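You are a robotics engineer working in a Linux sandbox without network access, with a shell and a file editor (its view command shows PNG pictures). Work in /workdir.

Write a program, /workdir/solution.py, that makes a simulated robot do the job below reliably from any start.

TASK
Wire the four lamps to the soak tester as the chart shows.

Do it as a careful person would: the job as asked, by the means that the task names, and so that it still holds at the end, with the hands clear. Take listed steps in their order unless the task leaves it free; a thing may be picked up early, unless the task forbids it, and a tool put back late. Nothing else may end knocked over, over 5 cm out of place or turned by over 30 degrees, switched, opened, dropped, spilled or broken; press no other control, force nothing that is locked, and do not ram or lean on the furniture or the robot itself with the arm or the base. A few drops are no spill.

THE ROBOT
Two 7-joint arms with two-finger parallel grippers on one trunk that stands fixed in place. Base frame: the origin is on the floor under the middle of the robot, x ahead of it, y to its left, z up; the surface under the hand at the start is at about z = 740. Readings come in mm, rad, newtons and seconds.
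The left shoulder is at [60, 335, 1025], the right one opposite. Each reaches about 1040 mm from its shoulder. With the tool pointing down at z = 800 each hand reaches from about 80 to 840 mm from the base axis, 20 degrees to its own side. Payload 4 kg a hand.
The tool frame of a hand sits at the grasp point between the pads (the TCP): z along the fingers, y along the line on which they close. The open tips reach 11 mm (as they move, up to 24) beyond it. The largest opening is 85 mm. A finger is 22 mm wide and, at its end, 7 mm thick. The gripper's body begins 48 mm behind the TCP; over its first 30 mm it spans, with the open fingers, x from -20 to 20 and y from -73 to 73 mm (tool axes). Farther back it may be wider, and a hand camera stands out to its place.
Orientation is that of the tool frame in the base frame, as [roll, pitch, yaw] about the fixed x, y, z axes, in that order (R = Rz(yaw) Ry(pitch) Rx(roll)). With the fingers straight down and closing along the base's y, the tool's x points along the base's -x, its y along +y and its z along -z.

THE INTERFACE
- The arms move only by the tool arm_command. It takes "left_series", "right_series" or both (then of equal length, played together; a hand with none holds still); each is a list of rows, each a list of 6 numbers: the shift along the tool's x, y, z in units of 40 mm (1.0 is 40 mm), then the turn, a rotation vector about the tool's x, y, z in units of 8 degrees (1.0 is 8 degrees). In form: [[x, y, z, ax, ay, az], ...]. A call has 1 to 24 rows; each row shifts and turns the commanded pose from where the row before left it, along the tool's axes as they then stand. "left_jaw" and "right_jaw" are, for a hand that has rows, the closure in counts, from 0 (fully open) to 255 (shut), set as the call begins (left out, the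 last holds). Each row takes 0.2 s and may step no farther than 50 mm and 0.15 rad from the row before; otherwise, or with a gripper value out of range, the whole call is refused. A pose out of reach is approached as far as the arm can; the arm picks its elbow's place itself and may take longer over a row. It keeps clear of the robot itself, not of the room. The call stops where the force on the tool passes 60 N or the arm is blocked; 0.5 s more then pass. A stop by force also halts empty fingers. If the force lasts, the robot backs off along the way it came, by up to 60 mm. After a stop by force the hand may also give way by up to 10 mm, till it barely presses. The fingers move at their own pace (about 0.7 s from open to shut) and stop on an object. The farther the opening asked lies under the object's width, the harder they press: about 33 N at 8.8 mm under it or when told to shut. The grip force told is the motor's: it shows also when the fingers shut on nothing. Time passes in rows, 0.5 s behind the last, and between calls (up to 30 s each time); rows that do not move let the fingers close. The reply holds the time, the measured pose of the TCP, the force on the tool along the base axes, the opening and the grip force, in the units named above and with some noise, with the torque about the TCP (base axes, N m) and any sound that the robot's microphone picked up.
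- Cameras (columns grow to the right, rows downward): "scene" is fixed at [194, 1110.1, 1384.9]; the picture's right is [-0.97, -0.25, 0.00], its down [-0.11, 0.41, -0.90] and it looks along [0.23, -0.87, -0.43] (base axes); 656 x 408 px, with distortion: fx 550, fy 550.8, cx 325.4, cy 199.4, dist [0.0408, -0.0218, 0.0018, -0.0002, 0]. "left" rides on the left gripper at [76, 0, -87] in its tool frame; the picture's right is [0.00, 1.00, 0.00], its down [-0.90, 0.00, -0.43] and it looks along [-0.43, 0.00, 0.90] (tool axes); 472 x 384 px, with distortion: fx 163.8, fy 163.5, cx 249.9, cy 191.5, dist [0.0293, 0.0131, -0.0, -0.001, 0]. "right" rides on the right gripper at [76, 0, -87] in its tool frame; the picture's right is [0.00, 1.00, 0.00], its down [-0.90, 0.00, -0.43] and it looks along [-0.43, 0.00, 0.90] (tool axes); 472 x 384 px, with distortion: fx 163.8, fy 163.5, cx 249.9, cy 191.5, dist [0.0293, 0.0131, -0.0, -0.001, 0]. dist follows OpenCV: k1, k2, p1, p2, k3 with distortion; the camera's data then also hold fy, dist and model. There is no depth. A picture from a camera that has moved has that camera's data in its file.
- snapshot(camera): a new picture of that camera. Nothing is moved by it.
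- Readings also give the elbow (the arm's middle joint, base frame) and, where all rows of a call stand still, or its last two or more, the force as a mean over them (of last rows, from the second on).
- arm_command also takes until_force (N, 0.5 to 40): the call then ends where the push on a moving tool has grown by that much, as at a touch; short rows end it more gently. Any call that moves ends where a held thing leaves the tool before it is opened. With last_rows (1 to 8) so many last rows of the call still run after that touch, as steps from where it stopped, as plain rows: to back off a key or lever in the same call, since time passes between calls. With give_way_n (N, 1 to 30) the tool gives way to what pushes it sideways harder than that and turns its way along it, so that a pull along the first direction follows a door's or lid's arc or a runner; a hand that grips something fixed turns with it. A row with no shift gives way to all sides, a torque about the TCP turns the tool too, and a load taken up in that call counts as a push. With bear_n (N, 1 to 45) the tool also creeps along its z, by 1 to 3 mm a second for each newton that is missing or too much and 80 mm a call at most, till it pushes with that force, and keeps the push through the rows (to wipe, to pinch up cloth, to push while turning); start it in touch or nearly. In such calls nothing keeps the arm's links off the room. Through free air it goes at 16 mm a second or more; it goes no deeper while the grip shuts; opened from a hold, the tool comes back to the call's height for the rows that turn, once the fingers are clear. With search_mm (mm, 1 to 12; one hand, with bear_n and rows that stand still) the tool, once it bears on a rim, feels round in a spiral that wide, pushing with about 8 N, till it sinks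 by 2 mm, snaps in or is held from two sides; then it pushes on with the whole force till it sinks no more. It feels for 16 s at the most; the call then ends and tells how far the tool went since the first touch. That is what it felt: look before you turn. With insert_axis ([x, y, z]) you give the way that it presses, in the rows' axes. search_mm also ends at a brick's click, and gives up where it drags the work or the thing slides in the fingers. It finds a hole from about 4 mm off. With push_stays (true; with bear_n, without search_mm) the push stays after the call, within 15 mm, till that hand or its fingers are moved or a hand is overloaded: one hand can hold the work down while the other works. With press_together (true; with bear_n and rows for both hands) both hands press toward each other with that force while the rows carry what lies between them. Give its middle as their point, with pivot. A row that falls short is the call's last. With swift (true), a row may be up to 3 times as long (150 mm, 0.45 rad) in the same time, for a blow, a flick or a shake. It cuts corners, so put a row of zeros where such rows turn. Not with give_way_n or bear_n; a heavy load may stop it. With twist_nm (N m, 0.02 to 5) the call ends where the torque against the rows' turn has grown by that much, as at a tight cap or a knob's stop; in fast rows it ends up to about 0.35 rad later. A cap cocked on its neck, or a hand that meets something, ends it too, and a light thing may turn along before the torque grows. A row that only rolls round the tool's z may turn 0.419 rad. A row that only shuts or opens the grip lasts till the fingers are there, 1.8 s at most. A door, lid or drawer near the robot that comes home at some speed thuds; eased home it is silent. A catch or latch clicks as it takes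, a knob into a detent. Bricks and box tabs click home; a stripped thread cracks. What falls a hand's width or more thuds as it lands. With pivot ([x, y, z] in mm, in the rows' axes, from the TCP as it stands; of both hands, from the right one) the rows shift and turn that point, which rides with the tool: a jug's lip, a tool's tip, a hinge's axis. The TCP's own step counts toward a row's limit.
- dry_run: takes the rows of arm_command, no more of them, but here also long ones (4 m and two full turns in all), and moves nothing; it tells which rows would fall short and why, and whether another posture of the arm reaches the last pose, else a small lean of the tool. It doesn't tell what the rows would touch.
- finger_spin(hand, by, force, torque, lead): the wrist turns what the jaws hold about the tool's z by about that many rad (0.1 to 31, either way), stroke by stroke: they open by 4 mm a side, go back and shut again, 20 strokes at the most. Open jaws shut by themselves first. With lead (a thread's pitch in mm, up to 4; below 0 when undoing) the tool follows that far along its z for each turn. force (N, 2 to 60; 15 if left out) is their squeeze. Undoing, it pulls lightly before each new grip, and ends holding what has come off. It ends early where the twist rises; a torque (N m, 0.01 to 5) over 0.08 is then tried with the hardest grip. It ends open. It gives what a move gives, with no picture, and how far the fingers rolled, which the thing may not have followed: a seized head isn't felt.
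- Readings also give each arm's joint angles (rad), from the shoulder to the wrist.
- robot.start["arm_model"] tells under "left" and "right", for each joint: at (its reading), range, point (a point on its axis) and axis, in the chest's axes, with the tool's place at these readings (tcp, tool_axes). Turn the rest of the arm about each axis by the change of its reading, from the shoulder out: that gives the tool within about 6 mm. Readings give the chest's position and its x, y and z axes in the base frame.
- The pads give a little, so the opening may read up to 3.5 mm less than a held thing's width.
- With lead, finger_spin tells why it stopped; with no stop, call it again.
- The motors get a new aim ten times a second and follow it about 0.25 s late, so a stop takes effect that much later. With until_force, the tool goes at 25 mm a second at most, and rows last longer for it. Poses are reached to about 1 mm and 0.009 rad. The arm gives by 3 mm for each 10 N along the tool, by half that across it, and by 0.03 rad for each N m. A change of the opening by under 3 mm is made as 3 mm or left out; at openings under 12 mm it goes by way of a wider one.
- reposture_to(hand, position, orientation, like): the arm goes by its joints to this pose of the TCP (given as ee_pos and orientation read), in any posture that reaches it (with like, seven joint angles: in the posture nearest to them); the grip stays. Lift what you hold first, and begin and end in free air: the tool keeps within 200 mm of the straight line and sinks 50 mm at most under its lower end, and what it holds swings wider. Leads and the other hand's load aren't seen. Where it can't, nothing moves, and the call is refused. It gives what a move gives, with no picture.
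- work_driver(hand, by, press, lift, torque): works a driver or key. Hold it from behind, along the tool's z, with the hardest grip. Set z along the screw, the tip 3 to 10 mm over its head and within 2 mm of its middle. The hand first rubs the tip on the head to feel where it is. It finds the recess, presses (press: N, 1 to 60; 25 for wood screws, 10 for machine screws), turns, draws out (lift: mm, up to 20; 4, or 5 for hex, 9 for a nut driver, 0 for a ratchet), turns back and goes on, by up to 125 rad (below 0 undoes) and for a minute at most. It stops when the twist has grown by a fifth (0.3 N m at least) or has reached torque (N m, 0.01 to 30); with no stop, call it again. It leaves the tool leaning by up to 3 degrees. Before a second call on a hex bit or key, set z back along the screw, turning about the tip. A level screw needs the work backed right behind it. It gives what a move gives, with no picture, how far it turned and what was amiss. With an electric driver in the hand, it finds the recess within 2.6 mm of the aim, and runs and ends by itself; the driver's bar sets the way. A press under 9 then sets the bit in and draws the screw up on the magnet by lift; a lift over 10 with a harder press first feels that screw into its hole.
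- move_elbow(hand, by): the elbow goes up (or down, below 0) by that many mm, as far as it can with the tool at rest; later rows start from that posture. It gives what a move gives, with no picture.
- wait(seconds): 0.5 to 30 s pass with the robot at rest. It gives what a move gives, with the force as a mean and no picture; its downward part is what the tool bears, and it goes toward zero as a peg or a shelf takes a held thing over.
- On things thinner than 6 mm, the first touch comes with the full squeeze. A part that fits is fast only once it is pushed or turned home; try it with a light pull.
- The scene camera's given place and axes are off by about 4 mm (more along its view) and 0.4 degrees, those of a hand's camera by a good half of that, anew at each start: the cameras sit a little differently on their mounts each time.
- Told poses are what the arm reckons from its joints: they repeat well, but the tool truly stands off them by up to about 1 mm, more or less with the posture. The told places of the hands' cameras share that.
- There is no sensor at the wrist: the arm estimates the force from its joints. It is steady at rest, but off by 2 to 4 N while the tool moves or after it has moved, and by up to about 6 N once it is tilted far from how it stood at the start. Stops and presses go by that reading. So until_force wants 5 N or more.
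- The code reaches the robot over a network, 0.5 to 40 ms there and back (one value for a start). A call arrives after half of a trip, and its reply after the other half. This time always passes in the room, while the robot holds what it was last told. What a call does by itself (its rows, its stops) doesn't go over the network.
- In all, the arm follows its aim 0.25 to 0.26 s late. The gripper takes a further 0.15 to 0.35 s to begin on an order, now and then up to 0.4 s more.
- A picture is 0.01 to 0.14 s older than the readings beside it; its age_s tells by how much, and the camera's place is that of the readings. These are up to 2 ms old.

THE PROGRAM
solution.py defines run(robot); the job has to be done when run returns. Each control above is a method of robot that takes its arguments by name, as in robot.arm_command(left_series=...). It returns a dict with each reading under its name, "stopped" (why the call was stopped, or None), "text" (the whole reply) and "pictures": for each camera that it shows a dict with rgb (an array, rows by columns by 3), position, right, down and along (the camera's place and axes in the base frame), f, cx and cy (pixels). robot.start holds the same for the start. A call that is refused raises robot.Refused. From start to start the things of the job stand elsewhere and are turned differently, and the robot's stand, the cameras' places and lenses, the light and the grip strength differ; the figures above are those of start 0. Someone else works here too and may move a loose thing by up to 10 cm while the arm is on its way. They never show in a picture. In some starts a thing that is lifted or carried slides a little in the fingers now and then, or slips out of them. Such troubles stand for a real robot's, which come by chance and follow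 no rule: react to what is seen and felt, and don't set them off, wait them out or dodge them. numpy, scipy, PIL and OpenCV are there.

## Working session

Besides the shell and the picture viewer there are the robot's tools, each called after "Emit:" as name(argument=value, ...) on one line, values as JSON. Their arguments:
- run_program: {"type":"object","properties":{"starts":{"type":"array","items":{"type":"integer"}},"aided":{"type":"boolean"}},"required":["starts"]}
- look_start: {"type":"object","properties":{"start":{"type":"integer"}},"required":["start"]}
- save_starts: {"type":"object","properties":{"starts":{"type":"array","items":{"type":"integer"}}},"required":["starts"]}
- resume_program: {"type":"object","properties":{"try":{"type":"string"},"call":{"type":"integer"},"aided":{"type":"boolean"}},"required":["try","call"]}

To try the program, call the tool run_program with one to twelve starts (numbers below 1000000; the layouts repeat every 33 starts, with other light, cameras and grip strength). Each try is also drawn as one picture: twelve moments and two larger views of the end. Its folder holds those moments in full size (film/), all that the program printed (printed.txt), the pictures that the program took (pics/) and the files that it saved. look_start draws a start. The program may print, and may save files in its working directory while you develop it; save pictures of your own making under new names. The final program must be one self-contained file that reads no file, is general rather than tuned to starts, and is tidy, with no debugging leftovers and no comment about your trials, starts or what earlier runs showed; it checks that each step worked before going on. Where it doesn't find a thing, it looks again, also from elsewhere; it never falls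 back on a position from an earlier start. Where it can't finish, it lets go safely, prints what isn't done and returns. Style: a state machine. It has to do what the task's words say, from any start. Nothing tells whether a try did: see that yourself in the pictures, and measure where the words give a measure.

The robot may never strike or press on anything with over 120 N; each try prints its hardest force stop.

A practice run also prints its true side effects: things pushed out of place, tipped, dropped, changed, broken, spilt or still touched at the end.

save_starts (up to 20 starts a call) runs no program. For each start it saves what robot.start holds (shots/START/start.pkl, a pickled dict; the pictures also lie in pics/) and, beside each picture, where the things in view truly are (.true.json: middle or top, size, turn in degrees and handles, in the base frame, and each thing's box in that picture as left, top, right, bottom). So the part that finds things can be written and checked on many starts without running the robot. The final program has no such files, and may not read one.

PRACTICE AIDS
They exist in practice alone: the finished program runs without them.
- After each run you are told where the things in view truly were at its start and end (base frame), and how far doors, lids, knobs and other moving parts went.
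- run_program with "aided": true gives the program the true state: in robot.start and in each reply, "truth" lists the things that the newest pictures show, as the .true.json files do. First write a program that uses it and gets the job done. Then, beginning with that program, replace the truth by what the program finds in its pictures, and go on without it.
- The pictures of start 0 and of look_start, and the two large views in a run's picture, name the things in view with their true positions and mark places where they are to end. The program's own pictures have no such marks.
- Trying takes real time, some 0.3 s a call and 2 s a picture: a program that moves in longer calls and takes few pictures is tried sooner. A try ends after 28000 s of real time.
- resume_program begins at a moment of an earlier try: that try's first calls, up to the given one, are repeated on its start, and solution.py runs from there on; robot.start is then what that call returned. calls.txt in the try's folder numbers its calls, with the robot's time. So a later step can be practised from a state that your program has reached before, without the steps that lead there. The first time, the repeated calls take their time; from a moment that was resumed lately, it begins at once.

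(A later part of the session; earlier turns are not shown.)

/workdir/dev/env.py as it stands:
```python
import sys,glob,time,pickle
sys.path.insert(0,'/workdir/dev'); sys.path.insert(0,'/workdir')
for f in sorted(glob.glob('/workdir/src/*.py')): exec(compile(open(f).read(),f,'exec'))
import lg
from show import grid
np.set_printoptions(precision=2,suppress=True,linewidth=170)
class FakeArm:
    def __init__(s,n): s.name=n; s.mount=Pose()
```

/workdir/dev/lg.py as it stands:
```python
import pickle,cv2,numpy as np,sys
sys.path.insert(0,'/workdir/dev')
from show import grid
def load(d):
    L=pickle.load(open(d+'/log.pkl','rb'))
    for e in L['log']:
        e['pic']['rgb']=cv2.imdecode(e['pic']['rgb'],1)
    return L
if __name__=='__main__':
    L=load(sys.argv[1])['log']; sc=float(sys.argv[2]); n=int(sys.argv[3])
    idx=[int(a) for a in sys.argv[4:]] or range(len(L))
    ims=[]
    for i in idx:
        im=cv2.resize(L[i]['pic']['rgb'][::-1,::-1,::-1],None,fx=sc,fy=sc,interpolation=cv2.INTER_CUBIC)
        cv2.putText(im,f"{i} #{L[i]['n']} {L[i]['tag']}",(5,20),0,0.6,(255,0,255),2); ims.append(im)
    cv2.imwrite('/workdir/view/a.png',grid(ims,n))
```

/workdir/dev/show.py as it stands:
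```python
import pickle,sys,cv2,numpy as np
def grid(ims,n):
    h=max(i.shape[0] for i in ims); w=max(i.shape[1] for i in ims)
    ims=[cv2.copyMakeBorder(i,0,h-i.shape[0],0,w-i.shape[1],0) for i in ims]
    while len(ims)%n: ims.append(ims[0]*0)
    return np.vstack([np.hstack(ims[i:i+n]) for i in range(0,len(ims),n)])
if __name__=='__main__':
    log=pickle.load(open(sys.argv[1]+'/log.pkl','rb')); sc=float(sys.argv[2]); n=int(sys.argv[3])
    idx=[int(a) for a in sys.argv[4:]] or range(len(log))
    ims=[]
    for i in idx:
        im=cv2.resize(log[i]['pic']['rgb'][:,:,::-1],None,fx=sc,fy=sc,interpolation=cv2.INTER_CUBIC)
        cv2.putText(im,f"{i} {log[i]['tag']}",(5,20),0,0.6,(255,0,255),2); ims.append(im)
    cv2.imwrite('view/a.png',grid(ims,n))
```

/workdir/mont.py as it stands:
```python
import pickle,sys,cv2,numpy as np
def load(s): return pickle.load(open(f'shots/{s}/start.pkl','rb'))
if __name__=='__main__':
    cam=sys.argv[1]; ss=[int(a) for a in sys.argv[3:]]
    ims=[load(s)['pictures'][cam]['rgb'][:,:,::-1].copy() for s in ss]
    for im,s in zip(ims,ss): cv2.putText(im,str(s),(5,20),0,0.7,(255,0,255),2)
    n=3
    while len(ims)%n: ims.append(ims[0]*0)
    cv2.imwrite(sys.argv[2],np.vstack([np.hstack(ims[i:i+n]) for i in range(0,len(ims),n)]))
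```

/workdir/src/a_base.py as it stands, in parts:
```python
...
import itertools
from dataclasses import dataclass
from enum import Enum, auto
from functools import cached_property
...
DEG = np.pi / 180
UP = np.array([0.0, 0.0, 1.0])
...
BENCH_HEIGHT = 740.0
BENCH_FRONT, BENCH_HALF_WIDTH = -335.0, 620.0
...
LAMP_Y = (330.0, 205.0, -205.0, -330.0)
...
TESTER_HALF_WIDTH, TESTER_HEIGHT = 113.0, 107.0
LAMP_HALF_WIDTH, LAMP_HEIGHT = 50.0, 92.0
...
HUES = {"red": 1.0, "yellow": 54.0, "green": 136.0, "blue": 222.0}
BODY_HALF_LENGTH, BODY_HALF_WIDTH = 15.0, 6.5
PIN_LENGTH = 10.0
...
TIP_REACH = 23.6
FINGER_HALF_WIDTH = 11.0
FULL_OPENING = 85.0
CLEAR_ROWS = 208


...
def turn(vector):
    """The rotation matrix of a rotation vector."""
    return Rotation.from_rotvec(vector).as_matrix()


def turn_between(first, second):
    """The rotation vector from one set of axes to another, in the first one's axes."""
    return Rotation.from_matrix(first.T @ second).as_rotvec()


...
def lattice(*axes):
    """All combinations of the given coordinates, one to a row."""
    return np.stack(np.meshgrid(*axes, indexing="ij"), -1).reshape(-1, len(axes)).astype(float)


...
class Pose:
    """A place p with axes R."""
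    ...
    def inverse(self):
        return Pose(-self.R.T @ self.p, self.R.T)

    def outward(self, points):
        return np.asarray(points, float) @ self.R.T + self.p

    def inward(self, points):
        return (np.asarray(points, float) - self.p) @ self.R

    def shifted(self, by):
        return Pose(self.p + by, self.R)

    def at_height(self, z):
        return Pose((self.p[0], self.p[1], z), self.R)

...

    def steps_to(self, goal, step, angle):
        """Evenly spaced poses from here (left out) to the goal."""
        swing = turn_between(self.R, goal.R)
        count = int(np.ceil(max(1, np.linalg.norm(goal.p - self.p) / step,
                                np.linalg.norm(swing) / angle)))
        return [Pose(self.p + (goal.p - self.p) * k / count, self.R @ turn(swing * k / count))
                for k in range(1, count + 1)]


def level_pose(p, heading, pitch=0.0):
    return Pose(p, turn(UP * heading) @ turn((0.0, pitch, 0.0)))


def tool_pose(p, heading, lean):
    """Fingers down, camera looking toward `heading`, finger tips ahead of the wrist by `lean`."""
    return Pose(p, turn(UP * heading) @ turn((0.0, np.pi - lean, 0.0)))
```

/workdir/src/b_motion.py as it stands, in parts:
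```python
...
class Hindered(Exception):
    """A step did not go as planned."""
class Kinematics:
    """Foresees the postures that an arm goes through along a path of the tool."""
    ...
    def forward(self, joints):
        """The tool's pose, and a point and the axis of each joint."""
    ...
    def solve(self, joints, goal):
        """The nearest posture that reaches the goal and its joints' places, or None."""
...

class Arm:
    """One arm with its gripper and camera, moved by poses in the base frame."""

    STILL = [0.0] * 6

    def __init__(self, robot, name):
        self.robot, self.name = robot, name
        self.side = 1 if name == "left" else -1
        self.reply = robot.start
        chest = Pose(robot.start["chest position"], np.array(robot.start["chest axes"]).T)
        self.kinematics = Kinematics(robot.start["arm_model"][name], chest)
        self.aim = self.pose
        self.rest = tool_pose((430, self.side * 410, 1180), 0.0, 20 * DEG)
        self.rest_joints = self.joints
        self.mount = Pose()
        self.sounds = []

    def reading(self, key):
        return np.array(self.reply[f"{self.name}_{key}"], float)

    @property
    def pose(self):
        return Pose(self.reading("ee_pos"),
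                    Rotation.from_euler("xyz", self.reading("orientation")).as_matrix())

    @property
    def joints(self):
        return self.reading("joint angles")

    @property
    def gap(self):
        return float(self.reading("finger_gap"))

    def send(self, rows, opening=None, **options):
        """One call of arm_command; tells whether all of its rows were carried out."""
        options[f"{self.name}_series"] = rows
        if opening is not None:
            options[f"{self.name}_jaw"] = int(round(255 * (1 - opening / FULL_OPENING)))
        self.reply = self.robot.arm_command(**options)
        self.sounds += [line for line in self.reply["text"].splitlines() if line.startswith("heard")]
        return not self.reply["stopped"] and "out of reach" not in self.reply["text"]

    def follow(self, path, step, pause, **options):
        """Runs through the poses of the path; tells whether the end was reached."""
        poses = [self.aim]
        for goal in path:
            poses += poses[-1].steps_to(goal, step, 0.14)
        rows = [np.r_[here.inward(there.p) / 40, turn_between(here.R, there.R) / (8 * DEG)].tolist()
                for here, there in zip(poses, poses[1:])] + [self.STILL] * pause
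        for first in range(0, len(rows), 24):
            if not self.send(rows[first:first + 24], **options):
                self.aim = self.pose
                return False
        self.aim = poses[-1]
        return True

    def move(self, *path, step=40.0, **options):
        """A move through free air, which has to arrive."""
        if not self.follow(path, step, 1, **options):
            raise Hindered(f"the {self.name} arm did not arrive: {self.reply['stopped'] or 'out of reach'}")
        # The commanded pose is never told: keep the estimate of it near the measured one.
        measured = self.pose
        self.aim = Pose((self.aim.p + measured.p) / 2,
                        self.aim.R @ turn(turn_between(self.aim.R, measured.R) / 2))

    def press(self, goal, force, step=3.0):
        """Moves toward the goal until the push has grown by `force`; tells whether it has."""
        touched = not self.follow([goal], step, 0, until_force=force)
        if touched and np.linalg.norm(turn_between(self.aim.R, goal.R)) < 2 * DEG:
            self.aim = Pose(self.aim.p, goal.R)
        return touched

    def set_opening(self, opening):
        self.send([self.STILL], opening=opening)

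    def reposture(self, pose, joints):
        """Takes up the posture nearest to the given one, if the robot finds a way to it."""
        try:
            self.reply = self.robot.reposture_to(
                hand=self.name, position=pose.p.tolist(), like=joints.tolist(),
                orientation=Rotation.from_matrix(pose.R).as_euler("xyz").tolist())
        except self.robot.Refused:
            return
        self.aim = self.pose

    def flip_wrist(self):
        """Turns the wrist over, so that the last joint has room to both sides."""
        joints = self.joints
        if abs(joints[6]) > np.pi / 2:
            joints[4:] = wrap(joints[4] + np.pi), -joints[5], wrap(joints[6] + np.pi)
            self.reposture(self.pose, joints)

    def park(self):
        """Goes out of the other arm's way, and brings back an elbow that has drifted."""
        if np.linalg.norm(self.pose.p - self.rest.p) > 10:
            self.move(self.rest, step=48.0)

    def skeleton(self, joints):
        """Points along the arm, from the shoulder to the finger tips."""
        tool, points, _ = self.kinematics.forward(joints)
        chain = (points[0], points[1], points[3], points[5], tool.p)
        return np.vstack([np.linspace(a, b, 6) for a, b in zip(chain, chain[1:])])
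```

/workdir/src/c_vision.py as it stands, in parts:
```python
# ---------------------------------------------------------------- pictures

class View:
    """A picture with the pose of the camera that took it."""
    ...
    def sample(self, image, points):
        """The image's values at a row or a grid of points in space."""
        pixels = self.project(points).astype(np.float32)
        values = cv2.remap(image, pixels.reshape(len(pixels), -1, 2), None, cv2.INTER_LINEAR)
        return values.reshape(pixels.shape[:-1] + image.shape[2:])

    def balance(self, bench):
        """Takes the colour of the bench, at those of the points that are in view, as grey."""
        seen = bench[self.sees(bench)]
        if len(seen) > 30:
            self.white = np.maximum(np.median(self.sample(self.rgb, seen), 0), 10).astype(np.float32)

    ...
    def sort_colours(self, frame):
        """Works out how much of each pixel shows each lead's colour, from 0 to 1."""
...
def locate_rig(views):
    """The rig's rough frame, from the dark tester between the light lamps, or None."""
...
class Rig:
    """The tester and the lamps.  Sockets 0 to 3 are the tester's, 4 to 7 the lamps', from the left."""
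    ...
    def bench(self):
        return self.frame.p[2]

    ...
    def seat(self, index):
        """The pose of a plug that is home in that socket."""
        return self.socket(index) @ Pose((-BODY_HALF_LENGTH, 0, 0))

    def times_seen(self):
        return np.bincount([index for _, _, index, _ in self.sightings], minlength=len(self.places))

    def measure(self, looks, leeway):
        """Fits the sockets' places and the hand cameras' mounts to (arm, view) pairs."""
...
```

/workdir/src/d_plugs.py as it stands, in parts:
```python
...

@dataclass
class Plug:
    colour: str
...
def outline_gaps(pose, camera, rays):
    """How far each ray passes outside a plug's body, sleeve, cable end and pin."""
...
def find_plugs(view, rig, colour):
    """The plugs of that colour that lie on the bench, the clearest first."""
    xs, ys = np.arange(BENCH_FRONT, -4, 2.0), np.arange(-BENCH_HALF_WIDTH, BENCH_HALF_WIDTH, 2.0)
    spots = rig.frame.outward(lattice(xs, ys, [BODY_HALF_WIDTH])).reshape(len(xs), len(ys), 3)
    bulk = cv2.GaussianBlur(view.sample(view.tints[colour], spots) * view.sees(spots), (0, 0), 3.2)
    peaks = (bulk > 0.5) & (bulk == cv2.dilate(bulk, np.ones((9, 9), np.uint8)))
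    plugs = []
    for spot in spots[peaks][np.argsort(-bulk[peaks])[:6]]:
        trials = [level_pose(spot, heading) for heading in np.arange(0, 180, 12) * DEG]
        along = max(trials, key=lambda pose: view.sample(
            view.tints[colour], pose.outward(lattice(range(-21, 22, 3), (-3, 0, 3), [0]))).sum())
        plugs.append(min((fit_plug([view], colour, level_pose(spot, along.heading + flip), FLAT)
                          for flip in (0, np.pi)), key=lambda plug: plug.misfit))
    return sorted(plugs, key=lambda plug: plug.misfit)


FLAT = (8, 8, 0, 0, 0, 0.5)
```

View /workdir/view/a.png

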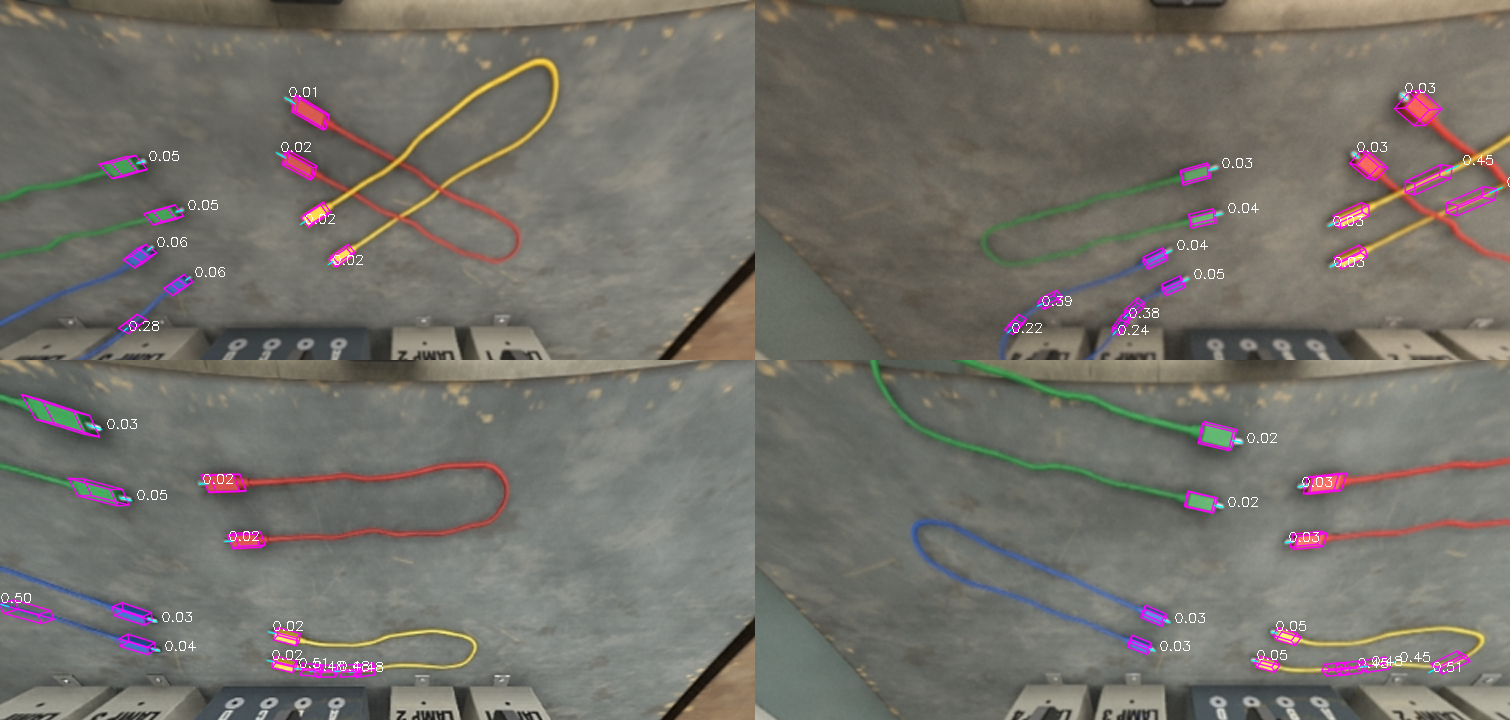

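```bash
cd /workdir && python - <<'E'
s=open('src/b_motion.py').read()
s=s[:s.index('class Arm:')]+'''class Arm:
    """One arm with its gripper and camera, moved by poses in the base frame."""

    STILL = [0.0] * 6

    def __init__(self, robot, name):
        self.robot, self.name = robot, name
        self.side = 1 if name == "left" else -1
        self.reply = robot.start
        chest = Pose(robot.start["chest position"], np.array(robot.start["chest axes"]).T)
        self.kinematics = Kinematics(robot.start["arm_model"][name], chest)
        self.aim = self.pose
        self.mount = Pose()
        self.white = None
        self.sounds = ""

    def reading(self, key):
        return np.array(self.reply[f"{self.name}_{key}"], float)

    @property
    def pose(self):
        return Pose(self.reading("ee_pos"),
                    Rotation.from_euler("xyz", self.reading("orientation")).as_matrix())

    @property
    def joints(self):
        return self.reading("joint angles")

    @property
    def gap(self):
        return float(self.reading("finger_gap"))

    def winding(self, pose):
        """How far the hand is turned from facing ahead, counted the one way that its wrist can go."""
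        heading = np.arctan2(-pose.R[0, 1], pose.R[1, 1])
        return (self.side * heading + 35 * DEG) % (2 * np.pi) - 35 * DEG

    def trace(self, start, path, step):
        """The poses from the start through the path, a row apart."""
        poses = [start]
        for goal in path:
            here = poses[-1]
            wind = self.side * (self.winding(goal) - self.winding(here))
            tilt = turn_between(here.R, turn(-wind * UP) @ goal.R)
            count = int(np.ceil(max(1, np.linalg.norm(goal.p - here.p) / step,
                                    (abs(wind) + np.linalg.norm(tilt)) / 0.145)))
            poses += [Pose(here.p + part * (goal.p - here.p), turn(part * wind * UP) @ here.R @ turn(part * tilt))
                      for part in np.arange(1, count + 1) / count]
        return poses

    def foresee(self, joints, path):
        """The postures along the path and the places that the arm sweeps, or None if it is out of reach."""
        postures, swept = [joints], []
        for pose in self.trace(self.kinematics.forward(joints)[0], path, 40.0):
            solved = self.kinematics.solve(postures[-1], pose)
            if solved is None or solved[0][3] < 0.3 or np.abs(solved[0] - postures[-1]).max() > 0.6:
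                return None
            postures.append(solved[0])
            chain = np.vstack([solved[1][[1, 3, 5]], pose.p])
            swept.append(np.linspace(chain[:-1], chain[1:], 6).reshape(-1, 3))
        return postures, np.vstack(swept)

    def send(self, rows, opening=None, **options):
        """One call of arm_command; tells whether all of its rows were carried out."""
        options[f"{self.name}_series"] = rows
        if opening is not None:
            options[f"{self.name}_jaw"] = int(round(255 * (1 - opening / FULL_OPENING)))
        self.reply = self.robot.arm_command(**options)
        self.sounds += "".join(line for line in self.reply["text"].splitlines() if line.startswith("heard"))
        return not self.reply["stopped"] and "out of reach" not in self.reply["text"]

    def follow(self, path, step, pause, **options):
        """Runs through the poses of the path; tells whether the end was reached."""
        poses = self.trace(self.aim, path, step)
        rows = [np.r_[here.inward(there.p) / 40, turn_between(here.R, there.R) / (8 * DEG)].tolist()
                for here, there in zip(poses, poses[1:])] + [self.STILL] * pause
        for first in range(0, len(rows), 24):
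            if not self.send(rows[first:first + 24], **options):
                self.aim = self.pose
                return False
        self.aim = poses[-1]
        return True

    def move(self, *path, step=40.0, **options):
        """A move through free air, which has to arrive."""
        if not self.follow(path, step, 1, **options):
            raise Hindered(f"the {self.name} arm did not arrive: {self.reply['stopped'] or 'out of reach'}")
        # The commanded pose is never told: keep the estimate of it near the measured one.
        measured = self.pose
        self.aim = Pose((self.aim.p + measured.p) / 2,
                        self.aim.R @ turn(turn_between(self.aim.R, measured.R) / 2))

    def press(self, goal, force, step=3.0):
        """Moves toward the goal until the push has grown by `force`; tells whether it has."""
        touched = not self.follow([goal], step, 0, until_force=force)
        if touched and np.linalg.norm(turn_between(self.aim.R, goal.R)) < 2 * DEG:
            self.aim = Pose(self.aim.p, goal.R)
        return touched

    def set_opening(self, opening):
        self.send([self.STILL], opening=opening)

    def reposture(self, joints):
        """Brings back an elbow that has drifted, if the robot finds a way to do so."""
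        if np.abs(self.joints - joints).max() < 0.25:
            return
        try:
            self.reply = self.robot.reposture_to(
                hand=self.name, position=self.aim.p.tolist(), like=joints.tolist(),
                orientation=Rotation.from_matrix(self.aim.R).as_euler("xyz").tolist())
        except self.robot.Refused:
            return
        self.aim = self.pose
'''
open('src/b_motion.py','w').write(s)
s=open('src/a_base.py').read()
s=s.replace(s[s.index('\n    def steps_to'):s.index('\n\ndef level_pose')],'')
open('src/a_base.py','w').write(s)
E
cat > dev/o3.py <<'E'
exec(open('/workdir/dev/env.py').read())
import mont
class R: start=mont.load(0)
a=Arm(R,'left'); s=1
def show(n,j,path,fr):
    r=a.foresee(j,path)
    if r is None: print('   ',n,'FAIL'); return j
    P=np.array(r[0]); print('   ',n,P[-1],'j6min %.2f j7max %.2f step %.2f ymax %.0f'%(P[:,5].min(),P[:,6].max(),np.abs(np.diff(P,axis=0)).max(),fr.inward(r[1])[:,1].max())); return P[-1]
for fx,fy in ((577,120),(577,-120),(727,120),(727,-120)):
    fr=level_pose((fx,fy,740),0); T=lambda x,y,z,h,l: fr@tool_pose((x,y,z),h*DEG,l*DEG)
    print(fx,fy); t=time.time()
    home=T(-185,70,270,0,14)
    jh=show('home',a.joints,[home],fr)
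    show('park',jh,[tool_pose((400,fy+510,1000),50*DEG,0)],fr)
    j=jh
    for v in ((-100,10,150,0,33),(-60,110,140,25,18),(-50,255,150,15,20),(-50,200,135,45,15)): j=show(v,j,[T(*v)],fr)
    j=show('home',j,[home],fr)
    j=show('chart',jh,[T(50,20,330,0,54)],fr)
    j=show('home',j,[home],fr)
    show('lamp1',jh,[T(-90,330,105,0,12),T(-20,330,61,0,12)],fr)
    print(time.time()-t)
E
python dev/o3.py
```

```text
577 120
    home [-0.15  0.05 -0.67  1.98  0.19  0.92  2.53] j6min 0.92 j7max 2.53 step 0.24 ymax 224
    park [-0.79  0.39 -0.09  1.53  0.04  1.23  2.96] j6min 0.92 j7max 2.96 step 0.10 ymax 510
    (-100, 10, 150, 0, 33) [ 0.47  0.39 -0.26  2.21  1.4   0.45  1.18] j6min 0.45 j7max 2.53 step 0.44 ymax 220
    (-60, 110, 140, 25, 18) [ 0.08  0.48 -0.38  1.93  0.7   0.66  1.76] j6min 0.45 j7max 1.76 step 0.20 ymax 215
    (-50, 255, 150, 15, 20) [-0.42  0.43 -0.49  2.02  0.66  0.48  2.33] j6min 0.48 j7max 2.33 step 0.16 ymax 287
    (-50, 200, 135, 45, 15) [-0.06  0.51 -0.31  1.87  0.58  0.72  1.73] j6min 0.48 j7max 2.33 step 0.14 ymax 287
    home [-0.21  0.05 -0.73  1.98  0.19  0.92  2.53] j6min 0.72 j7max 2.53 step 0.16 ymax 230
    chart [ 0.22  0.3  -0.4   1.9   1.45  0.55  1.42] j6min 0.55 j7max 2.53 step 0.25 ymax 220
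    home [-0.14  0.05 -0.65  1.98  0.19  0.92  2.53] j6min 0.55 j7max 2.53 step 0.26 ymax 219
    lamp1 [-0.55  0.72 -0.41  1.82  0.48  0.48  2.99] j6min 0.48 j7max 3.05 step 0.09 ymax 357
0.038176536560058594
577 -120
    home [ 0.57  0.47 -0.62  1.49  0.52  1.2   1.84] j6min 1.20 j7max 2.50 step 0.12 ymax 461
    park [-0.4   0.15 -0.25  1.85  0.04  1.14  2.4 ] j6min 1.10 j7max 2.40 step 0.09 ymax 510
    (-100, 10, 150, 0, 33) [ 0.85  0.71 -0.33  1.58  1.03  0.87  1.37] j6min 0.87 j7max 1.84 step 0.14 ymax 454
    (-60, 110, 140, 25, 18) [ 0.57  0.73 -0.39  1.45  0.68  1.01  1.47] j6min 0.87 j7max 1.47 step 0.08 ymax 454
    (-50, 255, 150, 15, 20) [ 0.25  0.53 -0.43  1.82  0.75  0.73  1.73] j6min 0.73 j7max 1.73 step 0.11 ymax 455
    (-50, 200, 135, 45, 15) [ 0.44  0.69 -0.34  1.53  0.57  1.01  1.34] j6min 0.73 j7max 1.73 step 0.09 ymax 455
    home [ 0.56  0.47 -0.64  1.49  0.54  1.2   1.83] j6min 1.01 j7max 1.83 step 0.09 ymax 455
    chart [ 0.77  0.64 -0.29  1.33  1.23  0.96  1.53] j6min 0.96 j7max 1.84 step 0.11 ymax 454
    home [ 0.58  0.47 -0.61  1.49  0.52  1.19  1.84] j6min 0.96 j7max 1.84 step 0.11 ymax 454
    lamp1 [-0.02  0.72 -0.44  1.82  0.7   0.55  2.26] j6min 0.54 j7max 2.26 step 0.09 ymax 465
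0.03519010543823242
727 120
    home [-0.08  0.39 -0.58  1.59  0.37  1.02  2.54] j6min 1.02 j7max 2.54 step 0.09 ymax 229
    park [-0.89  0.4  -0.24  1.52  0.1   1.23  2.9 ] j6min 1.02 j7max 2.90 step 0.08 ymax 510
    (-100, 10, 150, 0, 33) [ 0.37  0.58 -0.14  1.8   0.98  0.39  1.83] j6min 0.39 j7max 2.54 step 0.25 ymax 229
    (-60, 110, 140, 25, 18) [ 0.08  0.74 -0.31  1.42  0.57  0.84  2.06] j6min 0.39 j7max 2.06 step 0.11 ymax 215
    (-50, 255, 150, 15, 20) [-0.29  0.7  -0.43  1.51  0.57  0.71  2.49] j6min 0.71 j7max 2.49 step 0.12 ymax 292
    (-50, 200, 135, 45, 15) [-0.01  0.78 -0.24  1.32  0.47  0.95  1.95] j6min 0.71 j7max 2.49 step 0.12 ymax 292
    home [-0.09  0.4  -0.6   1.59  0.38  1.02  2.53] j6min 0.93 j7max 2.53 step 0.11 ymax 231
    chart [ 0.3   0.55 -0.14  1.45  1.08  0.43  1.91] j6min 0.43 j7max 2.54 step 0.15 ymax 229
    home [-0.08  0.39 -0.59  1.59  0.38  1.02  2.53] j6min 0.43 j7max 2.53 step 0.15 ymax 229
    lamp1 [-0.43  0.98 -0.47  1.23  0.47  0.82  3.04] j6min 0.76 j7max 3.04 step 0.10 ymax 362
0.0344696044921875
727 -120
    home [ 0.49  0.69 -0.54  1.1   0.55  1.3   2.13] j6min 1.29 j7max 2.50 step 0.09 ymax 461
    park [-0.46  0.16 -0.33  1.85  0.06  1.14  2.38] j6min 1.12 j7max 2.38 step 0.11 ymax 510
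    (-100, 10, 150, 0, 33) [ 0.69  0.88 -0.3   1.21  0.9   0.87  1.77] j6min 0.87 j7max 2.13 step 0.12 ymax 455
    (-60, 110, 140, 25, 18) [ 0.5   0.99 -0.35  0.91  0.62  1.2   1.82] j6min 0.87 j7max 1.82 step 0.07 ymax 455
    (-50, 255, 150, 15, 20) [ 0.19  0.79 -0.41  1.32  0.67  0.9   2.05] j6min 0.90 j7max 2.05 step 0.13 ymax 455
    (-50, 200, 135, 45, 15) [ 0.39  0.96 -0.29  0.94  0.52  1.24  1.64] j6min 0.90 j7max 2.05 step 0.09 ymax 455
    home [ 0.49  0.69 -0.54  1.1   0.55  1.3   2.13] j6min 1.22 j7max 2.13 step 0.09 ymax 455
    chart [ 0.66  0.89 -0.24  0.82  1.05  0.91  1.95] j6min 0.91 j7max 2.13 step 0.07 ymax 455
    home [ 0.49  0.69 -0.54  1.1   0.55  1.3   2.13] j6min 0.91 j7max 2.13 step 0.07 ymax 455
    lamp1 [-0.04  0.98 -0.5   1.24  0.62  0.86  2.55] j6min 0.80 j7max 2.55 step 0.09 ymax 477
0.03503251075744629
```

```bash
cd /workdir && python - <<'E'
s=open('src/d_plugs.py').read()
s=s.replace("\n\nFLAT = (8, 8, 0, 0, 0, 0.5)\n","\n\n")
s=s.replace("@dataclass\nclass Plug:","""# How far a plug may differ from a guess at it: along and about its own x, y and z.
LYING_FLAT = (8, 8, 0, 0, 0, 0.5)
LYING_ANYHOW = (8, 8, 4, 0.1, 0.1, 0.5)
BETWEEN_PADS = (4, 1, 4, 0, 0.2, 0.01)
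IN_SOCKET = (5, 1, 0, 0, 0, 0.02)
GOOD_FIT = 0.17


@dataclass
class Plug:""")
s=s.replace("flip), FLAT)","flip), LYING_FLAT)")
s=s.replace("""    return sorted(plugs, key=lambda plug: plug.misfit)
""","""    distinct = []
    for plug in sorted(plugs, key=lambda plug: plug.misfit):
        if all(np.linalg.norm(plug.pose.p - other.pose.p) > 12 for other in distinct):
            distinct.append(plug)
    return distinct
""")
open('src/d_plugs.py','w').write(s)
s=open('src/c_vision.py').read()
s=s.replace('''    def times_seen(self):''','''    def clearance(self, points):
        """The least distance of the points from the boxes and the tabs that hold the lamps down."""
        boxes = np.array([(80, 0, 0, 80, TESTER_HALF_WIDTH, TESTER_HEIGHT)]
                         + [(50, y, 0, 50, LAMP_HALF_WIDTH, LAMP_HEIGHT) for y in LAMP_Y]
                         + [(0, y, 0, 20, 10, 3) for y in LAMP_Y])
        outside = np.abs(self.frame.inward(points)[:, None] - boxes[:, :3]) - boxes[:, 3:]
        return np.linalg.norm(np.maximum(outside, 0), axis=2).min()

    def times_seen(self):''')
open('src/c_vision.py','w').write(s)
E
cat > src/e_plan.py <<'E'
# ---------------------------------------------------------------- grips

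@dataclass(eq=False)
class Grip:
    """A way to hold a plug."""

    kind: str
    tool: Pose        # in the plug's frame
    gaps: tuple       # the least and the greatest gap that show a good hold
    opening: float
    cost: float

    @property
    def plugs_in(self):
        return self.kind == "sides"

    def hand(self):
        """The corners of the open hand, in the plug's frame."""
        half = self.opening / 2
        sections = ((11, half + 7, TIP_REACH), (11, half + 14, 18), (13, half + 24, -2), (15, half + 33, -23),
                    (18, half / 2 + 53, -48), (18, 70, -75), (33, 33, -96), (38, 38, -150))
        corners = [lattice((-x, x), (-y, y), [z]) for x, y, z in sections]
        return self.tool.outward(np.vstack(corners + [lattice((-55, 100), (-20, 20), (-80, -110))]))

    def clutter(self, view, plug):
        """How much of other leads there is under the fingers, between them, and across the plug."""
        def covered(points, tints):
            rays = plug.pose.outward(points) - view.pose.p
            gaps = outline_gaps(plug.pose, view.pose.p, rays / np.linalg.norm(rays, axis=1, keepdims=True))
            own = np.minimum.reduce(gaps) < 1.5 * np.linalg.norm(rays[0]) / view.focal[0]
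            return np.mean(sum(view.sample(tint, rays + view.pose.p) * ~(own & (colour == plug.colour))
                               for colour, tint in tints.items()))

        def zone(inner, outer, height):
            across = np.linspace(inner, outer, 4)
            points = self.tool.outward(lattice(range(-12, 13, 2), np.r_[-across, across], [TIP_REACH - 2]))
            return np.c_[points[:, :2], np.full(len(points), height)]

        half = self.opening / 2
        rise = self.hand()[:, 2].min() + BODY_HALF_WIDTH
        return (covered(zone(half, half + 9, -3), view.tints) * (25 if rise < 3 else 8)
                + covered(zone(2, half, 2), view.tints) * 50
                + covered(lattice(range(8, 27, 2), (-4, 0, 4), [BODY_HALF_WIDTH]), view.tints) * 10)


def all_grips():
    """By the sides, a plug can be pushed home; the other grips only serve to lay it elsewhere."""
    grips = []
    for kind, along, lean, rise, gaps, cost in (
            ("sides", -3, 12, 1.5, (11, 15), 0.0), ("sides", -3, 22, 1.5, (11, 15), 0.5),
            ("sides", -3, 32, 1.2, (11, 15), 1.0), ("sides", -3, 7, 5.0, (11, 15), 1.5),
            ("sides", -10, 12, 1.5, (11, 15), 1.5), ("front", 9, 10, 1.5, (11, 15), 1.0),
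            ("front", 3, -20, 1.5, (11, 15), 1.0), ("sleeve", -28, 5, 1.2, (2, 10), 2.5)):
        lean *= DEG
        height = rise - BODY_HALF_WIDTH + TIP_REACH * np.cos(lean) + FINGER_HALF_WIDTH * abs(np.sin(lean))
        grips.append(Grip(kind, tool_pose((along - TIP_REACH * np.sin(lean), 0, height), 0, lean), gaps, 26, cost))
    for heading in (-90 * DEG, 90 * DEG):
        # The finger tips pass just over the pin and the sleeve.
        tool = tool_pose((0, 0, 0), heading, 30 * DEG) @ Pose((0, 0, -TIP_REACH - 3.8))
        grips.append(Grip("ends", tool, (27, 42), 44, 3.0))
    half_turn = Pose(R=turn(UP * np.pi))
    return grips + [replace(grip, tool=grip.tool @ half_turn, cost=grip.cost + 2) for grip in grips]


@dataclass
class Errand:
    """One plug's way into a socket or, without a socket, to a better place on the bench."""

    plug: Plug
    arm: Arm
    grip: Grip
    goal: Pose
    socket: int = None

    @property
    def grasp(self):
        return level_pose(self.plug.pose.p, self.plug.pose.heading) @ self.grip.tool


E
cat > src/f_main.py <<'E'
# ---------------------------------------------------------------- the job

class State(Enum):
    FIND_RIG = auto()
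    MEASURE_RIG = auto()
    READ_CHART = auto()
    SURVEY = auto()
    INSPECT = auto()
    GRASP = auto()
    CARRY = auto()
    INSERT = auto()
    LET_GO = auto()
    LAY_DOWN = auto()
    RECOVER = auto()
    FINISH = auto()
    DONE = auto()


class Wiring:
    """The state machine: each state is the method of its name, which returns the next state."""

    def __init__(self, robot):
        self.robot = robot
        self.arms = [Arm(robot, "left"), Arm(robot, "right")]
        self.arm = self.arms[0]
        self.grips = all_grips()
        self.rig = None
        self.home_joints = {}
        self.wanted = {}          # socket: colour, from the chart
        self.wired = set()
        self.errand = None
        self.held = None          # the pose of the plug in the tool frame
        self.setbacks = []        # errands that were tried and did not fill a socket
        self.rounds = 0

    def run(self):
        state, troubles = State.FIND_RIG, 0
        while state is not State.DONE:
            try:
                state = getattr(self, state.name.lower())()
            except (Hindered, self.robot.Refused) as trouble:
                print(f"{state.name}: {trouble}")
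                troubles += 1
                state = State.RECOVER if troubles < 40 else State.FINISH

    # ------------------------------------------------------------ helpers

    def stance(self, arm, x, y, z, heading, lean):
        """A pose in the rig frame, given for the left arm and mirrored for the right; angles in degrees."""
        return self.rig.frame @ tool_pose((x, arm.side * y, z), arm.side * heading * DEG, lean * DEG)

    def home(self, arm):
        return self.stance(arm, -185, 70, 270, 0, 14)

    def rest(self, arm):
        beside = self.stance(arm, -200, 510, 260, 50, 0)
        return Pose((400, *beside.p[1:]), beside.R)

    def lifted(self, pose, height):
        return pose.at_height(max(pose.p[2], self.rig.bench + height))

    def go_home(self, arm):
        arm.move(self.lifted(arm.aim, 150), self.home(arm))
        arm.reposture(self.home_joints.setdefault(arm, arm.joints))

    def engage(self, arm):
        """Gives that arm the room over the bench."""
        if arm is not self.arm:
            self.go_home(self.arm)
            self.arm.move(self.rest(self.arm))
            self.arm = arm
            self.go_home(arm)

    def passable(self, arm, path):
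        """Whether the arm can follow the path from home, over the bench and clear of the other arm."""
        other = self.arms[arm is self.arms[0]]
        foreseen = arm.foresee(self.home_joints[arm], path)
        if foreseen is None:
            return False
        resting = self.rest(other).outward(lattice([20], [0], range(-310, 1, 60)))
        return (np.abs(self.rig.frame.inward(foreseen[1])[:, 1]).max() < BENCH_HALF_WIDTH - 70
                and np.linalg.norm(foreseen[1][:, None] - resting, axis=2).min() > 150)

    def look(self):
        arm = self.arm
        view = View(self.robot.snapshot(camera=arm.name)["pictures"][arm.name], arm.mount)
        if arm.white is not None:
            view.white = arm.white
        view.balance(self.rig.frame.outward(lattice(range(-320, -10, 12), range(-500, 501, 12), [0])))
        arm.white = view.white
        return view

    def look_for_leads(self):
        view = self.look()
        view.sort_colours(self.rig.frame)
        return view

    def open_sockets(self, colour):
        return [socket for socket in sorted(self.wanted) if self.wanted[socket] == colour and socket not in self.wired]

    # ------------------------------------------------------------ planning

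    def feasible(self, errand):
        hand = errand.grip.hand()
        if min(self.rig.clearance(pose.outward(hand)) for pose in (errand.plug.pose, errand.goal)) < 3:
            return False
        arrival = errand.goal @ errand.grip.tool
        return self.passable(errand.arm, [self.lifted(errand.grasp, 150), errand.grasp,
                                          self.lifted(errand.grasp, CARRY_HEIGHT),
                                          self.lifted(arrival, CARRY_HEIGHT), arrival])

    def deliveries(self, plug, clutter):
        """The ways of putting that plug straight into a socket, each with its cost."""
        for socket, arm, grip in itertools.product(self.open_sockets(plug.colour), self.arms, self.grips):
            if grip.plugs_in:
                yield grip.cost + clutter[grip], Errand(plug, arm, grip, self.rig.seat(socket), socket)

    def better_places(self, plug, view):
        """Free places nearby from which the plug could be put into its socket, the best first."""
        here = self.rig.frame.inverse() @ plug.pose
        others = sum(tint for colour, tint in view.tints.items() if colour != plug.colour)
        patch = lattice(range(-45, 41, 4), range(-32, 33, 4), [0])
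        places = []
        for x, y, swing in lattice(range(-260, -119, 35), range(-280, 281, 35), (-40 * DEG, 0, 40 * DEG)):
            place = level_pose((x, y, BODY_HALF_WIDTH), here.heading + swing)
            ahead, aside, _ = here.inward(place.p)
            cost = (np.hypot(ahead - 30, aside) / 100 + abs(y) / 300 + abs(swing) / 2
                    + 40 * view.sample(others, (self.rig.frame @ place).outward(patch)).mean())
            if np.hypot(ahead, aside) > 40:
                places.append((cost, self.rig.frame @ place))
        for _, place in sorted(places, key=lambda entry: entry[0])[:60]:
            ways = self.deliveries(replace(plug, pose=place), dict.fromkeys(self.grips, 0.0))
            if any(cost < 0.1 and self.feasible(errand) for cost, errand in ways):
                yield place

    def choose(self, plugs, view):
        """The most promising errand for one of the plugs, or None."""
        options = []
        for plug in plugs:
            clutter = {grip: grip.clutter(view, plug) + sum(
                1.5 + 3 * (grip is failed.grip) for failed in self.setbacks
                if np.linalg.norm(failed.plug.pose.p - plug.pose.p) < 15) for grip in self.grips}
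            x, y, _ = self.rig.frame.inward(plug.pose.p)
            urge = np.hypot(x, y / 2) / 300 + 40 * max(plug.misfit - GOOD_FIT, 0)
            for cost, errand in self.deliveries(plug, clutter):
                # A lead is left without a twist if its end nearer the boxes goes into the tester.
                out_of_turn = errand.socket != self.open_sockets(plug.colour)[0]
                options.append((urge + cost + 3 * out_of_turn + 0.2 * (errand.arm is not self.arm), errand))
            options += [(urge + 2.5 + grip.cost + clutter[grip], Errand(plug, arm, grip, plug.pose))
                        for arm, grip in itertools.product(self.arms, self.grips)]
        for _, errand in sorted(options, key=lambda option: option[0]):
            if not self.feasible(errand):
                continue
            if errand.socket is not None:
                return errand
            for place in itertools.islice(self.better_places(errand.plug, view), 8):
                if self.feasible(replace(errand, goal=place)):
                    return replace(errand, goal=place)
        return None

    # ------------------------------------------------------------ states

    def find_rig(self):
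        pictures = list(self.robot.start["pictures"].values())
        for lean in (10, 20, 0):
            views = [View(picture) for picture in pictures]
            for view in views:
                view.balance(lattice(range(400, 540, 10), range(-300, 301, 20), [BENCH_HEIGHT]))
            frame = locate_rig(views)
            if frame is not None:
                self.rig = Rig(frame)
                return State.MEASURE_RIG
            for arm in self.arms:
                arm.move(tool_pose((430, arm.side * 180, 1060), 0, lean * DEG))
            pictures = [self.robot.snapshot(camera=arm.name)["pictures"][arm.name] for arm in self.arms]
        print("The tester and the lamps were not found.")
        return State.FINISH

    def measure_rig(self):
        other = self.arms[self.arm is self.arms[0]]
        other.move(self.rest(other))
        looks = []
        for stances in (((-100, 10, 150, 0, 33), (-60, 110, 140, 25, 18), (-50, 255, 150, 15, 20), (-50, 200, 135, 45, 15)),
                        ((-70, -30, 140, 20, 22), (-110, 170, 130, 25, 30), (-70, 300, 135, 20, 20))):
            for arm in sorted(self.arms, key=lambda arm: arm is not self.arm):
                self.engage(arm)
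                self.go_home(arm)
                for stance in stances:
                    arm.move(self.stance(arm, *stance), opening=FULL_OPENING)
                    looks.append((arm, self.look()))
                    self.rig.measure(looks, 10 if len(self.rig.sightings) > 3 else 22)
            if self.rig.times_seen().min() >= 2:
                return State.READ_CHART
        if self.rig.times_seen().sum() >= 12:
            return State.READ_CHART
        print("The sockets were not found.")
        return State.FINISH

    def read_chart(self):
        for stance in ((50, 20, 330, 0, 54), (20, 20, 320, 0, 58), (60, -20, 350, 10, 50)):
            self.go_home(self.arm)
            self.arm.move(self.stance(self.arm, *stance), opening=FULL_OPENING)
            chart = read_chart(self.look_for_leads(), self.rig)
            if chart:
                self.wanted = {socket: colour for colour, sockets in chart.items() for socket in sockets}
                return State.SURVEY
        print("The chart could not be read.")
        return State.FINISH

    def survey(self):
        self.rounds += 1
        self.errand = None
        self.go_home(self.arm)
        if len(self.wired) == len(self.wanted) or self.rounds > 45:
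            return State.FINISH
        for y, limit in ((70, GOOD_FIT), (-90, GOOD_FIT), (260, GOOD_FIT), (0, 2 * GOOD_FIT)):
            stance = self.stance(self.arm, -185, y, 270, 0, 14)
            if not self.passable(self.arm, [stance]):
                continue
            self.arm.move(stance)
            view = self.look_for_leads()
            plugs = [plug for colour in HUES if self.open_sockets(colour)
                     for plug in find_plugs(view, self.rig, colour)[:len(self.open_sockets(colour))]
                     if plug.misfit < limit]
            self.errand = self.choose(plugs, view)
            if self.errand:
                return State.INSPECT
        self.engage(self.arms[self.arm is self.arms[0]])
        self.rounds += 10
        return State.SURVEY

    def inspect(self):
        arm, plug = self.errand.arm, self.errand.plug
        self.engage(arm)
        for heading, lean in ((self.errand.grasp.heading + np.pi, 10), (0, 10), (-arm.side * 25 * DEG, 25)):
            above = tool_pose(plug.pose.p, heading, lean * DEG)
            above = self.lifted(above.shifted(-above.R @ CAMERA_PLACE * (1, 1, 0)), 150)
            if self.passable(arm, [above]):
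                arm.move(above)
                break
        self.view = self.look_for_leads()
        near = [found for found in find_plugs(self.view, self.rig, plug.colour)
                if found.misfit < 1.5 * GOOD_FIT and np.linalg.norm(found.pose.p - plug.pose.p) < 25]
        if not near:
            raise Hindered(f"the {plug.colour} plug is not where it was seen")
        errand = self.choose(near[:1], self.view)
        if errand is None:
            raise Hindered(f"there is no way to take the {plug.colour} plug")
        self.errand = errand
        return State.GRASP

    def grasp(self):
        errand = self.errand
        arm, grip, colour = errand.arm, errand.grip, errand.plug.colour
        self.engage(arm)
        arm.move(self.lifted(errand.grasp, 150), errand.grasp.shifted(60 * UP), opening=grip.opening)
        plug = fit_plug([self.view, self.look_for_leads()], colour, errand.plug.pose, LYING_ANYHOW)
        if plug.misfit > 1.5 * GOOD_FIT or np.linalg.norm((plug.pose.p - errand.plug.pose.p)[:2]) > 6:
            raise Hindered(f"the {colour} plug is not where it was seen")
        if plug.pose.p[2] < self.rig.bench + BODY_HALF_WIDTH + 2:
            plug.pose = plug.pose.at_height(self.rig.bench + BODY_HALF_WIDTH)
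        errand.plug = plug
        arm.move(errand.grasp.shifted(20 * UP))
        if arm.press(errand.grasp, 8) and arm.pose.p[2] > errand.grasp.p[2] + 5:
            raise Hindered(f"the fingers met something beside the {colour} plug")
        arm.set_opening(0)
        if not grip.gaps[0] < arm.gap < grip.gaps[1]:
            raise Hindered(f"the fingers shut to {arm.gap:.0f} mm on the {colour} plug")
        self.held = arm.pose.inverse() @ level_pose(plug.pose.p, plug.pose.heading)
        if errand.socket is None:
            return State.LAY_DOWN
        self.held = Pose(self.held.p * (1, 0, 1), grip.tool.R.T)
        self.first_sight = self.sight_held()
        return State.CARRY

    def sight_held(self):
        view = self.look_for_leads()
        view.last_row = view.rgb.shape[0]
        tool = self.arm.pose
        plug = fit_plug([view], self.errand.plug.colour, tool @ self.held, BETWEEN_PADS)
        return replace(plug, pose=tool.inverse() @ plug.pose)

    def before_socket(self, distance):
        """The tool's pose with the held plug that far from being home."""
        return self.errand.goal @ Pose((-distance, 0, 0)) @ self.held.inverse()

    def carry(self):
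        arm = self.arm
        arm.move(self.lifted(arm.aim, CARRY_HEIGHT), self.lifted(self.before_socket(60), CARRY_HEIGHT),
                 self.before_socket(30), step=25)
        return State.INSERT

    def insert(self):
        arm, colour = self.arm, self.errand.plug.colour
        self.sight_held()
        arm.move(self.before_socket(PIN_LENGTH + 5), step=8)
        arm.sounds = ""
        arm.press(self.before_socket(2), 12)
        arm.press(self.before_socket(-12), 25)
        short = -self.errand.goal.inward((arm.pose @ self.held).p)[0]
        if "snap" not in arm.sounds:
            raise Hindered(f"the {colour} plug stopped {short:.0f} mm short of home")
        return State.LET_GO

    def let_go(self):
        arm, errand = self.arm, self.errand
        self.wired.add(errand.socket)
        self.held = self.errand = None
        arm.set_opening(errand.grip.opening)
        clear = arm.aim @ Pose((0, 0, -60))
        arm.move(clear, clear.shifted(-50 * errand.goal.R[:, 0]), step=20)
        fit_plug([self.look_for_leads()], errand.plug.colour, errand.goal, IN_SOCKET)
        return State.SURVEY

    def lay_down(self):
        arm, errand = self.arm, self.errand
        down = errand.goal @ errand.grip.tool
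        arm.move(arm.aim.shifted(20 * UP), down.shifted(20 * UP), step=15)
        arm.press(down, 8)
        self.held = None
        arm.set_opening(errand.grip.opening)
        self.setbacks.append(errand)
        return State.SURVEY

    def recover(self):
        arm, errand, held = self.arm, self.errand, self.held
        self.held = self.errand = None
        if errand is None:
            return State.SURVEY if self.wanted else State.MEASURE_RIG if self.rig else State.FINISH
        self.setbacks.append(errand)
        if held is not None and arm.gap > 2:
            plug = self.rig.frame.inverse() @ arm.pose @ held
            back = self.rig.frame.R[:, 0] * min(-90 - plug.p[0], 0)
            arm.follow([arm.aim.shifted(back)], 15, 0)
            arm.press(arm.aim.at_height(errand.grasp.p[2] + 3), 8)
        arm.set_opening(errand.grip.opening)
        return State.SURVEY

    def finish(self):
        for socket, colour in sorted(self.wanted.items()):
            if socket not in self.wired:
                print(f"Not done: the {colour} lead is not in {socket}.")
        return State.DONE


def run(robot):
    Wiring(robot).run()
E
python - <<'E'
s=open('/workdir/src/a_base.py').read()
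s=s.replace("from dataclasses import dataclass\n","from dataclasses import dataclass, replace\n").replace("CLEAR_ROWS = 208\n","CAMERA_PLACE = np.array([76.0, 0.0, -87.0])\nCLEAR_ROWS = 208\nCARRY_HEIGHT = 120.0\n")
open('/workdir/src/a_base.py','w').write(s)
E
cat > dev/hook.py <<'E'


# ---- development wrapper
import pickle as _pk, time as _tm, traceback as _tb, builtins as _bi
_OUT = []
def _say(*a): _OUT.append(' '.join(str(x) for x in a))
def print(*a): _say('!!', *a); _bi.print(*a)
def _f(v, n=1): return '[' + ' '.join(f'{x:.{n}f}' for x in v) + ']'
def _ps(p): return _f(p.p) + _f(Rotation.from_matrix(p.R).as_euler('xyz', degrees=True))
class _Spy:
    def __init__(s, robot):
        s._r = robot; s.start = robot.start; s.Refused = robot.Refused; s.log = []; s.last = robot.start; s.n = 0; s.tag = ''; s.truth = None
    def __getattr__(s, name):
        fn = getattr(s._r, name)
        def call(**kw):
            s.n += 1
            try: rep = fn(**kw)
            except s.Refused as e:
                _say(f'  #{s.n} {name} REFUSED {e}'); raise
            if name == 'snapshot':
                cam = kw['camera']; pic = dict(rep['pictures'][cam])
                pic['rgb'] = cv2.imencode('.png', pic['rgb'])[1]
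                s.truth = rep.get('truth')
                s.log.append(dict(tag=s.tag, n=s.n, cam=cam, pic=pic, truth=rep.get('truth'), fits=[], rep={k: v for k, v in s.last.items() if k not in ('pictures', 'truth', 'text')}))
                _say(f'  #{s.n} pic {len(s.log)-1} {cam}')
            elif name != 'dry_run':
                s.last = rep
                h = kw.get('hand') or ('left' if 'left_series' in kw else 'right')
                std = ('clock', '_ee_pos', '_orientation', '_contact_force', '_moment', '_finger_gap', '_finger_force', '_joint angles', '_elbow', 'chest', 'joints allow', 'mean force')
                extra = [l[:110] for l in rep['text'].split('\n') if not any(k in l.split(':')[0] for k in std)]
                o = ' '.join(f'{k[-5:]}={v}' for k, v in kw.items() if 'series' not in k and k not in ('position', 'orientation', 'like', 'hand'))
                p = W.rig.frame.inward(rep[h + '_ee_pos']) if W.rig else rep[h + '_ee_pos']
                _say(f"  #{s.n} t{rep['clock']:.0f} {h[0]} {name if name!='arm_command' else len(kw[h+'_series'])} {o} p{_f(p)} F{_f(rep[h+'_contact_force'],0)} g{rep[h+'_finger_gap']} {' | '.join(extra)}")
            return rep
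        return call
def _wrap_state(name):
    fn = getattr(Wiring, name)
    def g(self):
        e = self.errand
        SPY.tag = name + (f' {e.plug.colour} {e.socket}' if e else '')
        _say(name.upper(), *((e.plug.colour, e.socket, e.arm.name, 'grip', self.grips.index(e.grip), e.grip.kind, _ps(self.rig.frame.inverse() @ e.plug.pose), '->', _ps(self.rig.frame.inverse() @ e.goal) if e.socket is None else '') if e and name in ('inspect', 'grasp') else ()))
        if self.rig: SPY.extra['rig'] = (self.rig.frame.p, self.rig.frame.R, self.rig.places, {a.name: (a.mount.p, a.mount.R) for a in self.arms})
        if name == 'read_chart': _say(' rig', _ps(self.rig.frame), self.rig.times_seen())
        return fn(self)
    setattr(Wiring, name, g)
for _s in State:
    if _s is not State.DONE: _wrap_state(_s.name.lower())
_fit, _find = fit_plug, find_plugs
def _truth(colour, pose):
    T = [o for o in SPY.truth or [] if o['name'] == colour + ' plug']
    if not T: return ''
    o = min(T, key=lambda o: np.linalg.norm(pose.p - o['centre']))
    return f"truth {_f(pose.inward(o['centre']))} tilt {o['tilt']}"
def fit_plug(views, colour, guess, freedom):
    r = _fit(views, colour, guess, freedom)
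    if freedom is not LYING_FLAT:
        _say(f'   fit {colour} {r.misfit:.3f} d{_ps(guess.inverse() @ r.pose)}', _truth(colour, guess))
        SPY.log[-1]['fits'].append((colour, guess.p, guess.R, r.pose.p, r.pose.R, r.misfit))
    return r
def find_plugs(view, rig, colour):
    r = _find(view, rig, colour)
    _say(f'   found {colour}', ' | '.join(f'{p.misfit:.2f}{_f(rig.frame.inward(p.pose.p),0)}h{p.pose.heading/DEG:.0f}' for p in r[:3]))
    for p in r[:3]: SPY.log[-1]['fits'].append((colour, p.pose.p, p.pose.R, p.pose.p, p.pose.R, p.misfit))
    return r
def run(robot):
    global SPY, W
    SPY = _Spy(robot); SPY.extra = {}
    try:
        W = Wiring(SPY); W.run()
        SPY.tag = 'end'; SPY.snapshot(camera=W.arm.name)
        print('wired', len(W.wired), 'rounds', W.rounds, 't', SPY.last['clock'])
    except Exception: print('CRASH', _tb.format_exc())
    finally:
        _pk.dump(dict(log=SPY.log, extra=SPY.extra), open('log.pkl', 'wb')); open('log.txt', 'w').write('\n'.join(_OUT) + '\n')
E
cat > build.sh <<'E'
#!/bin/sh
cd /workdir; if [ "$1" = final ]; then cat src/*.py > solution.py; else cat src/*.py dev/hook.py > solution.py; fi; python -m pyflakes solution.py 2>/dev/null; python -c "import solution"
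E
chmod +x build.sh; ./build.sh
```

```text
(no output)
```

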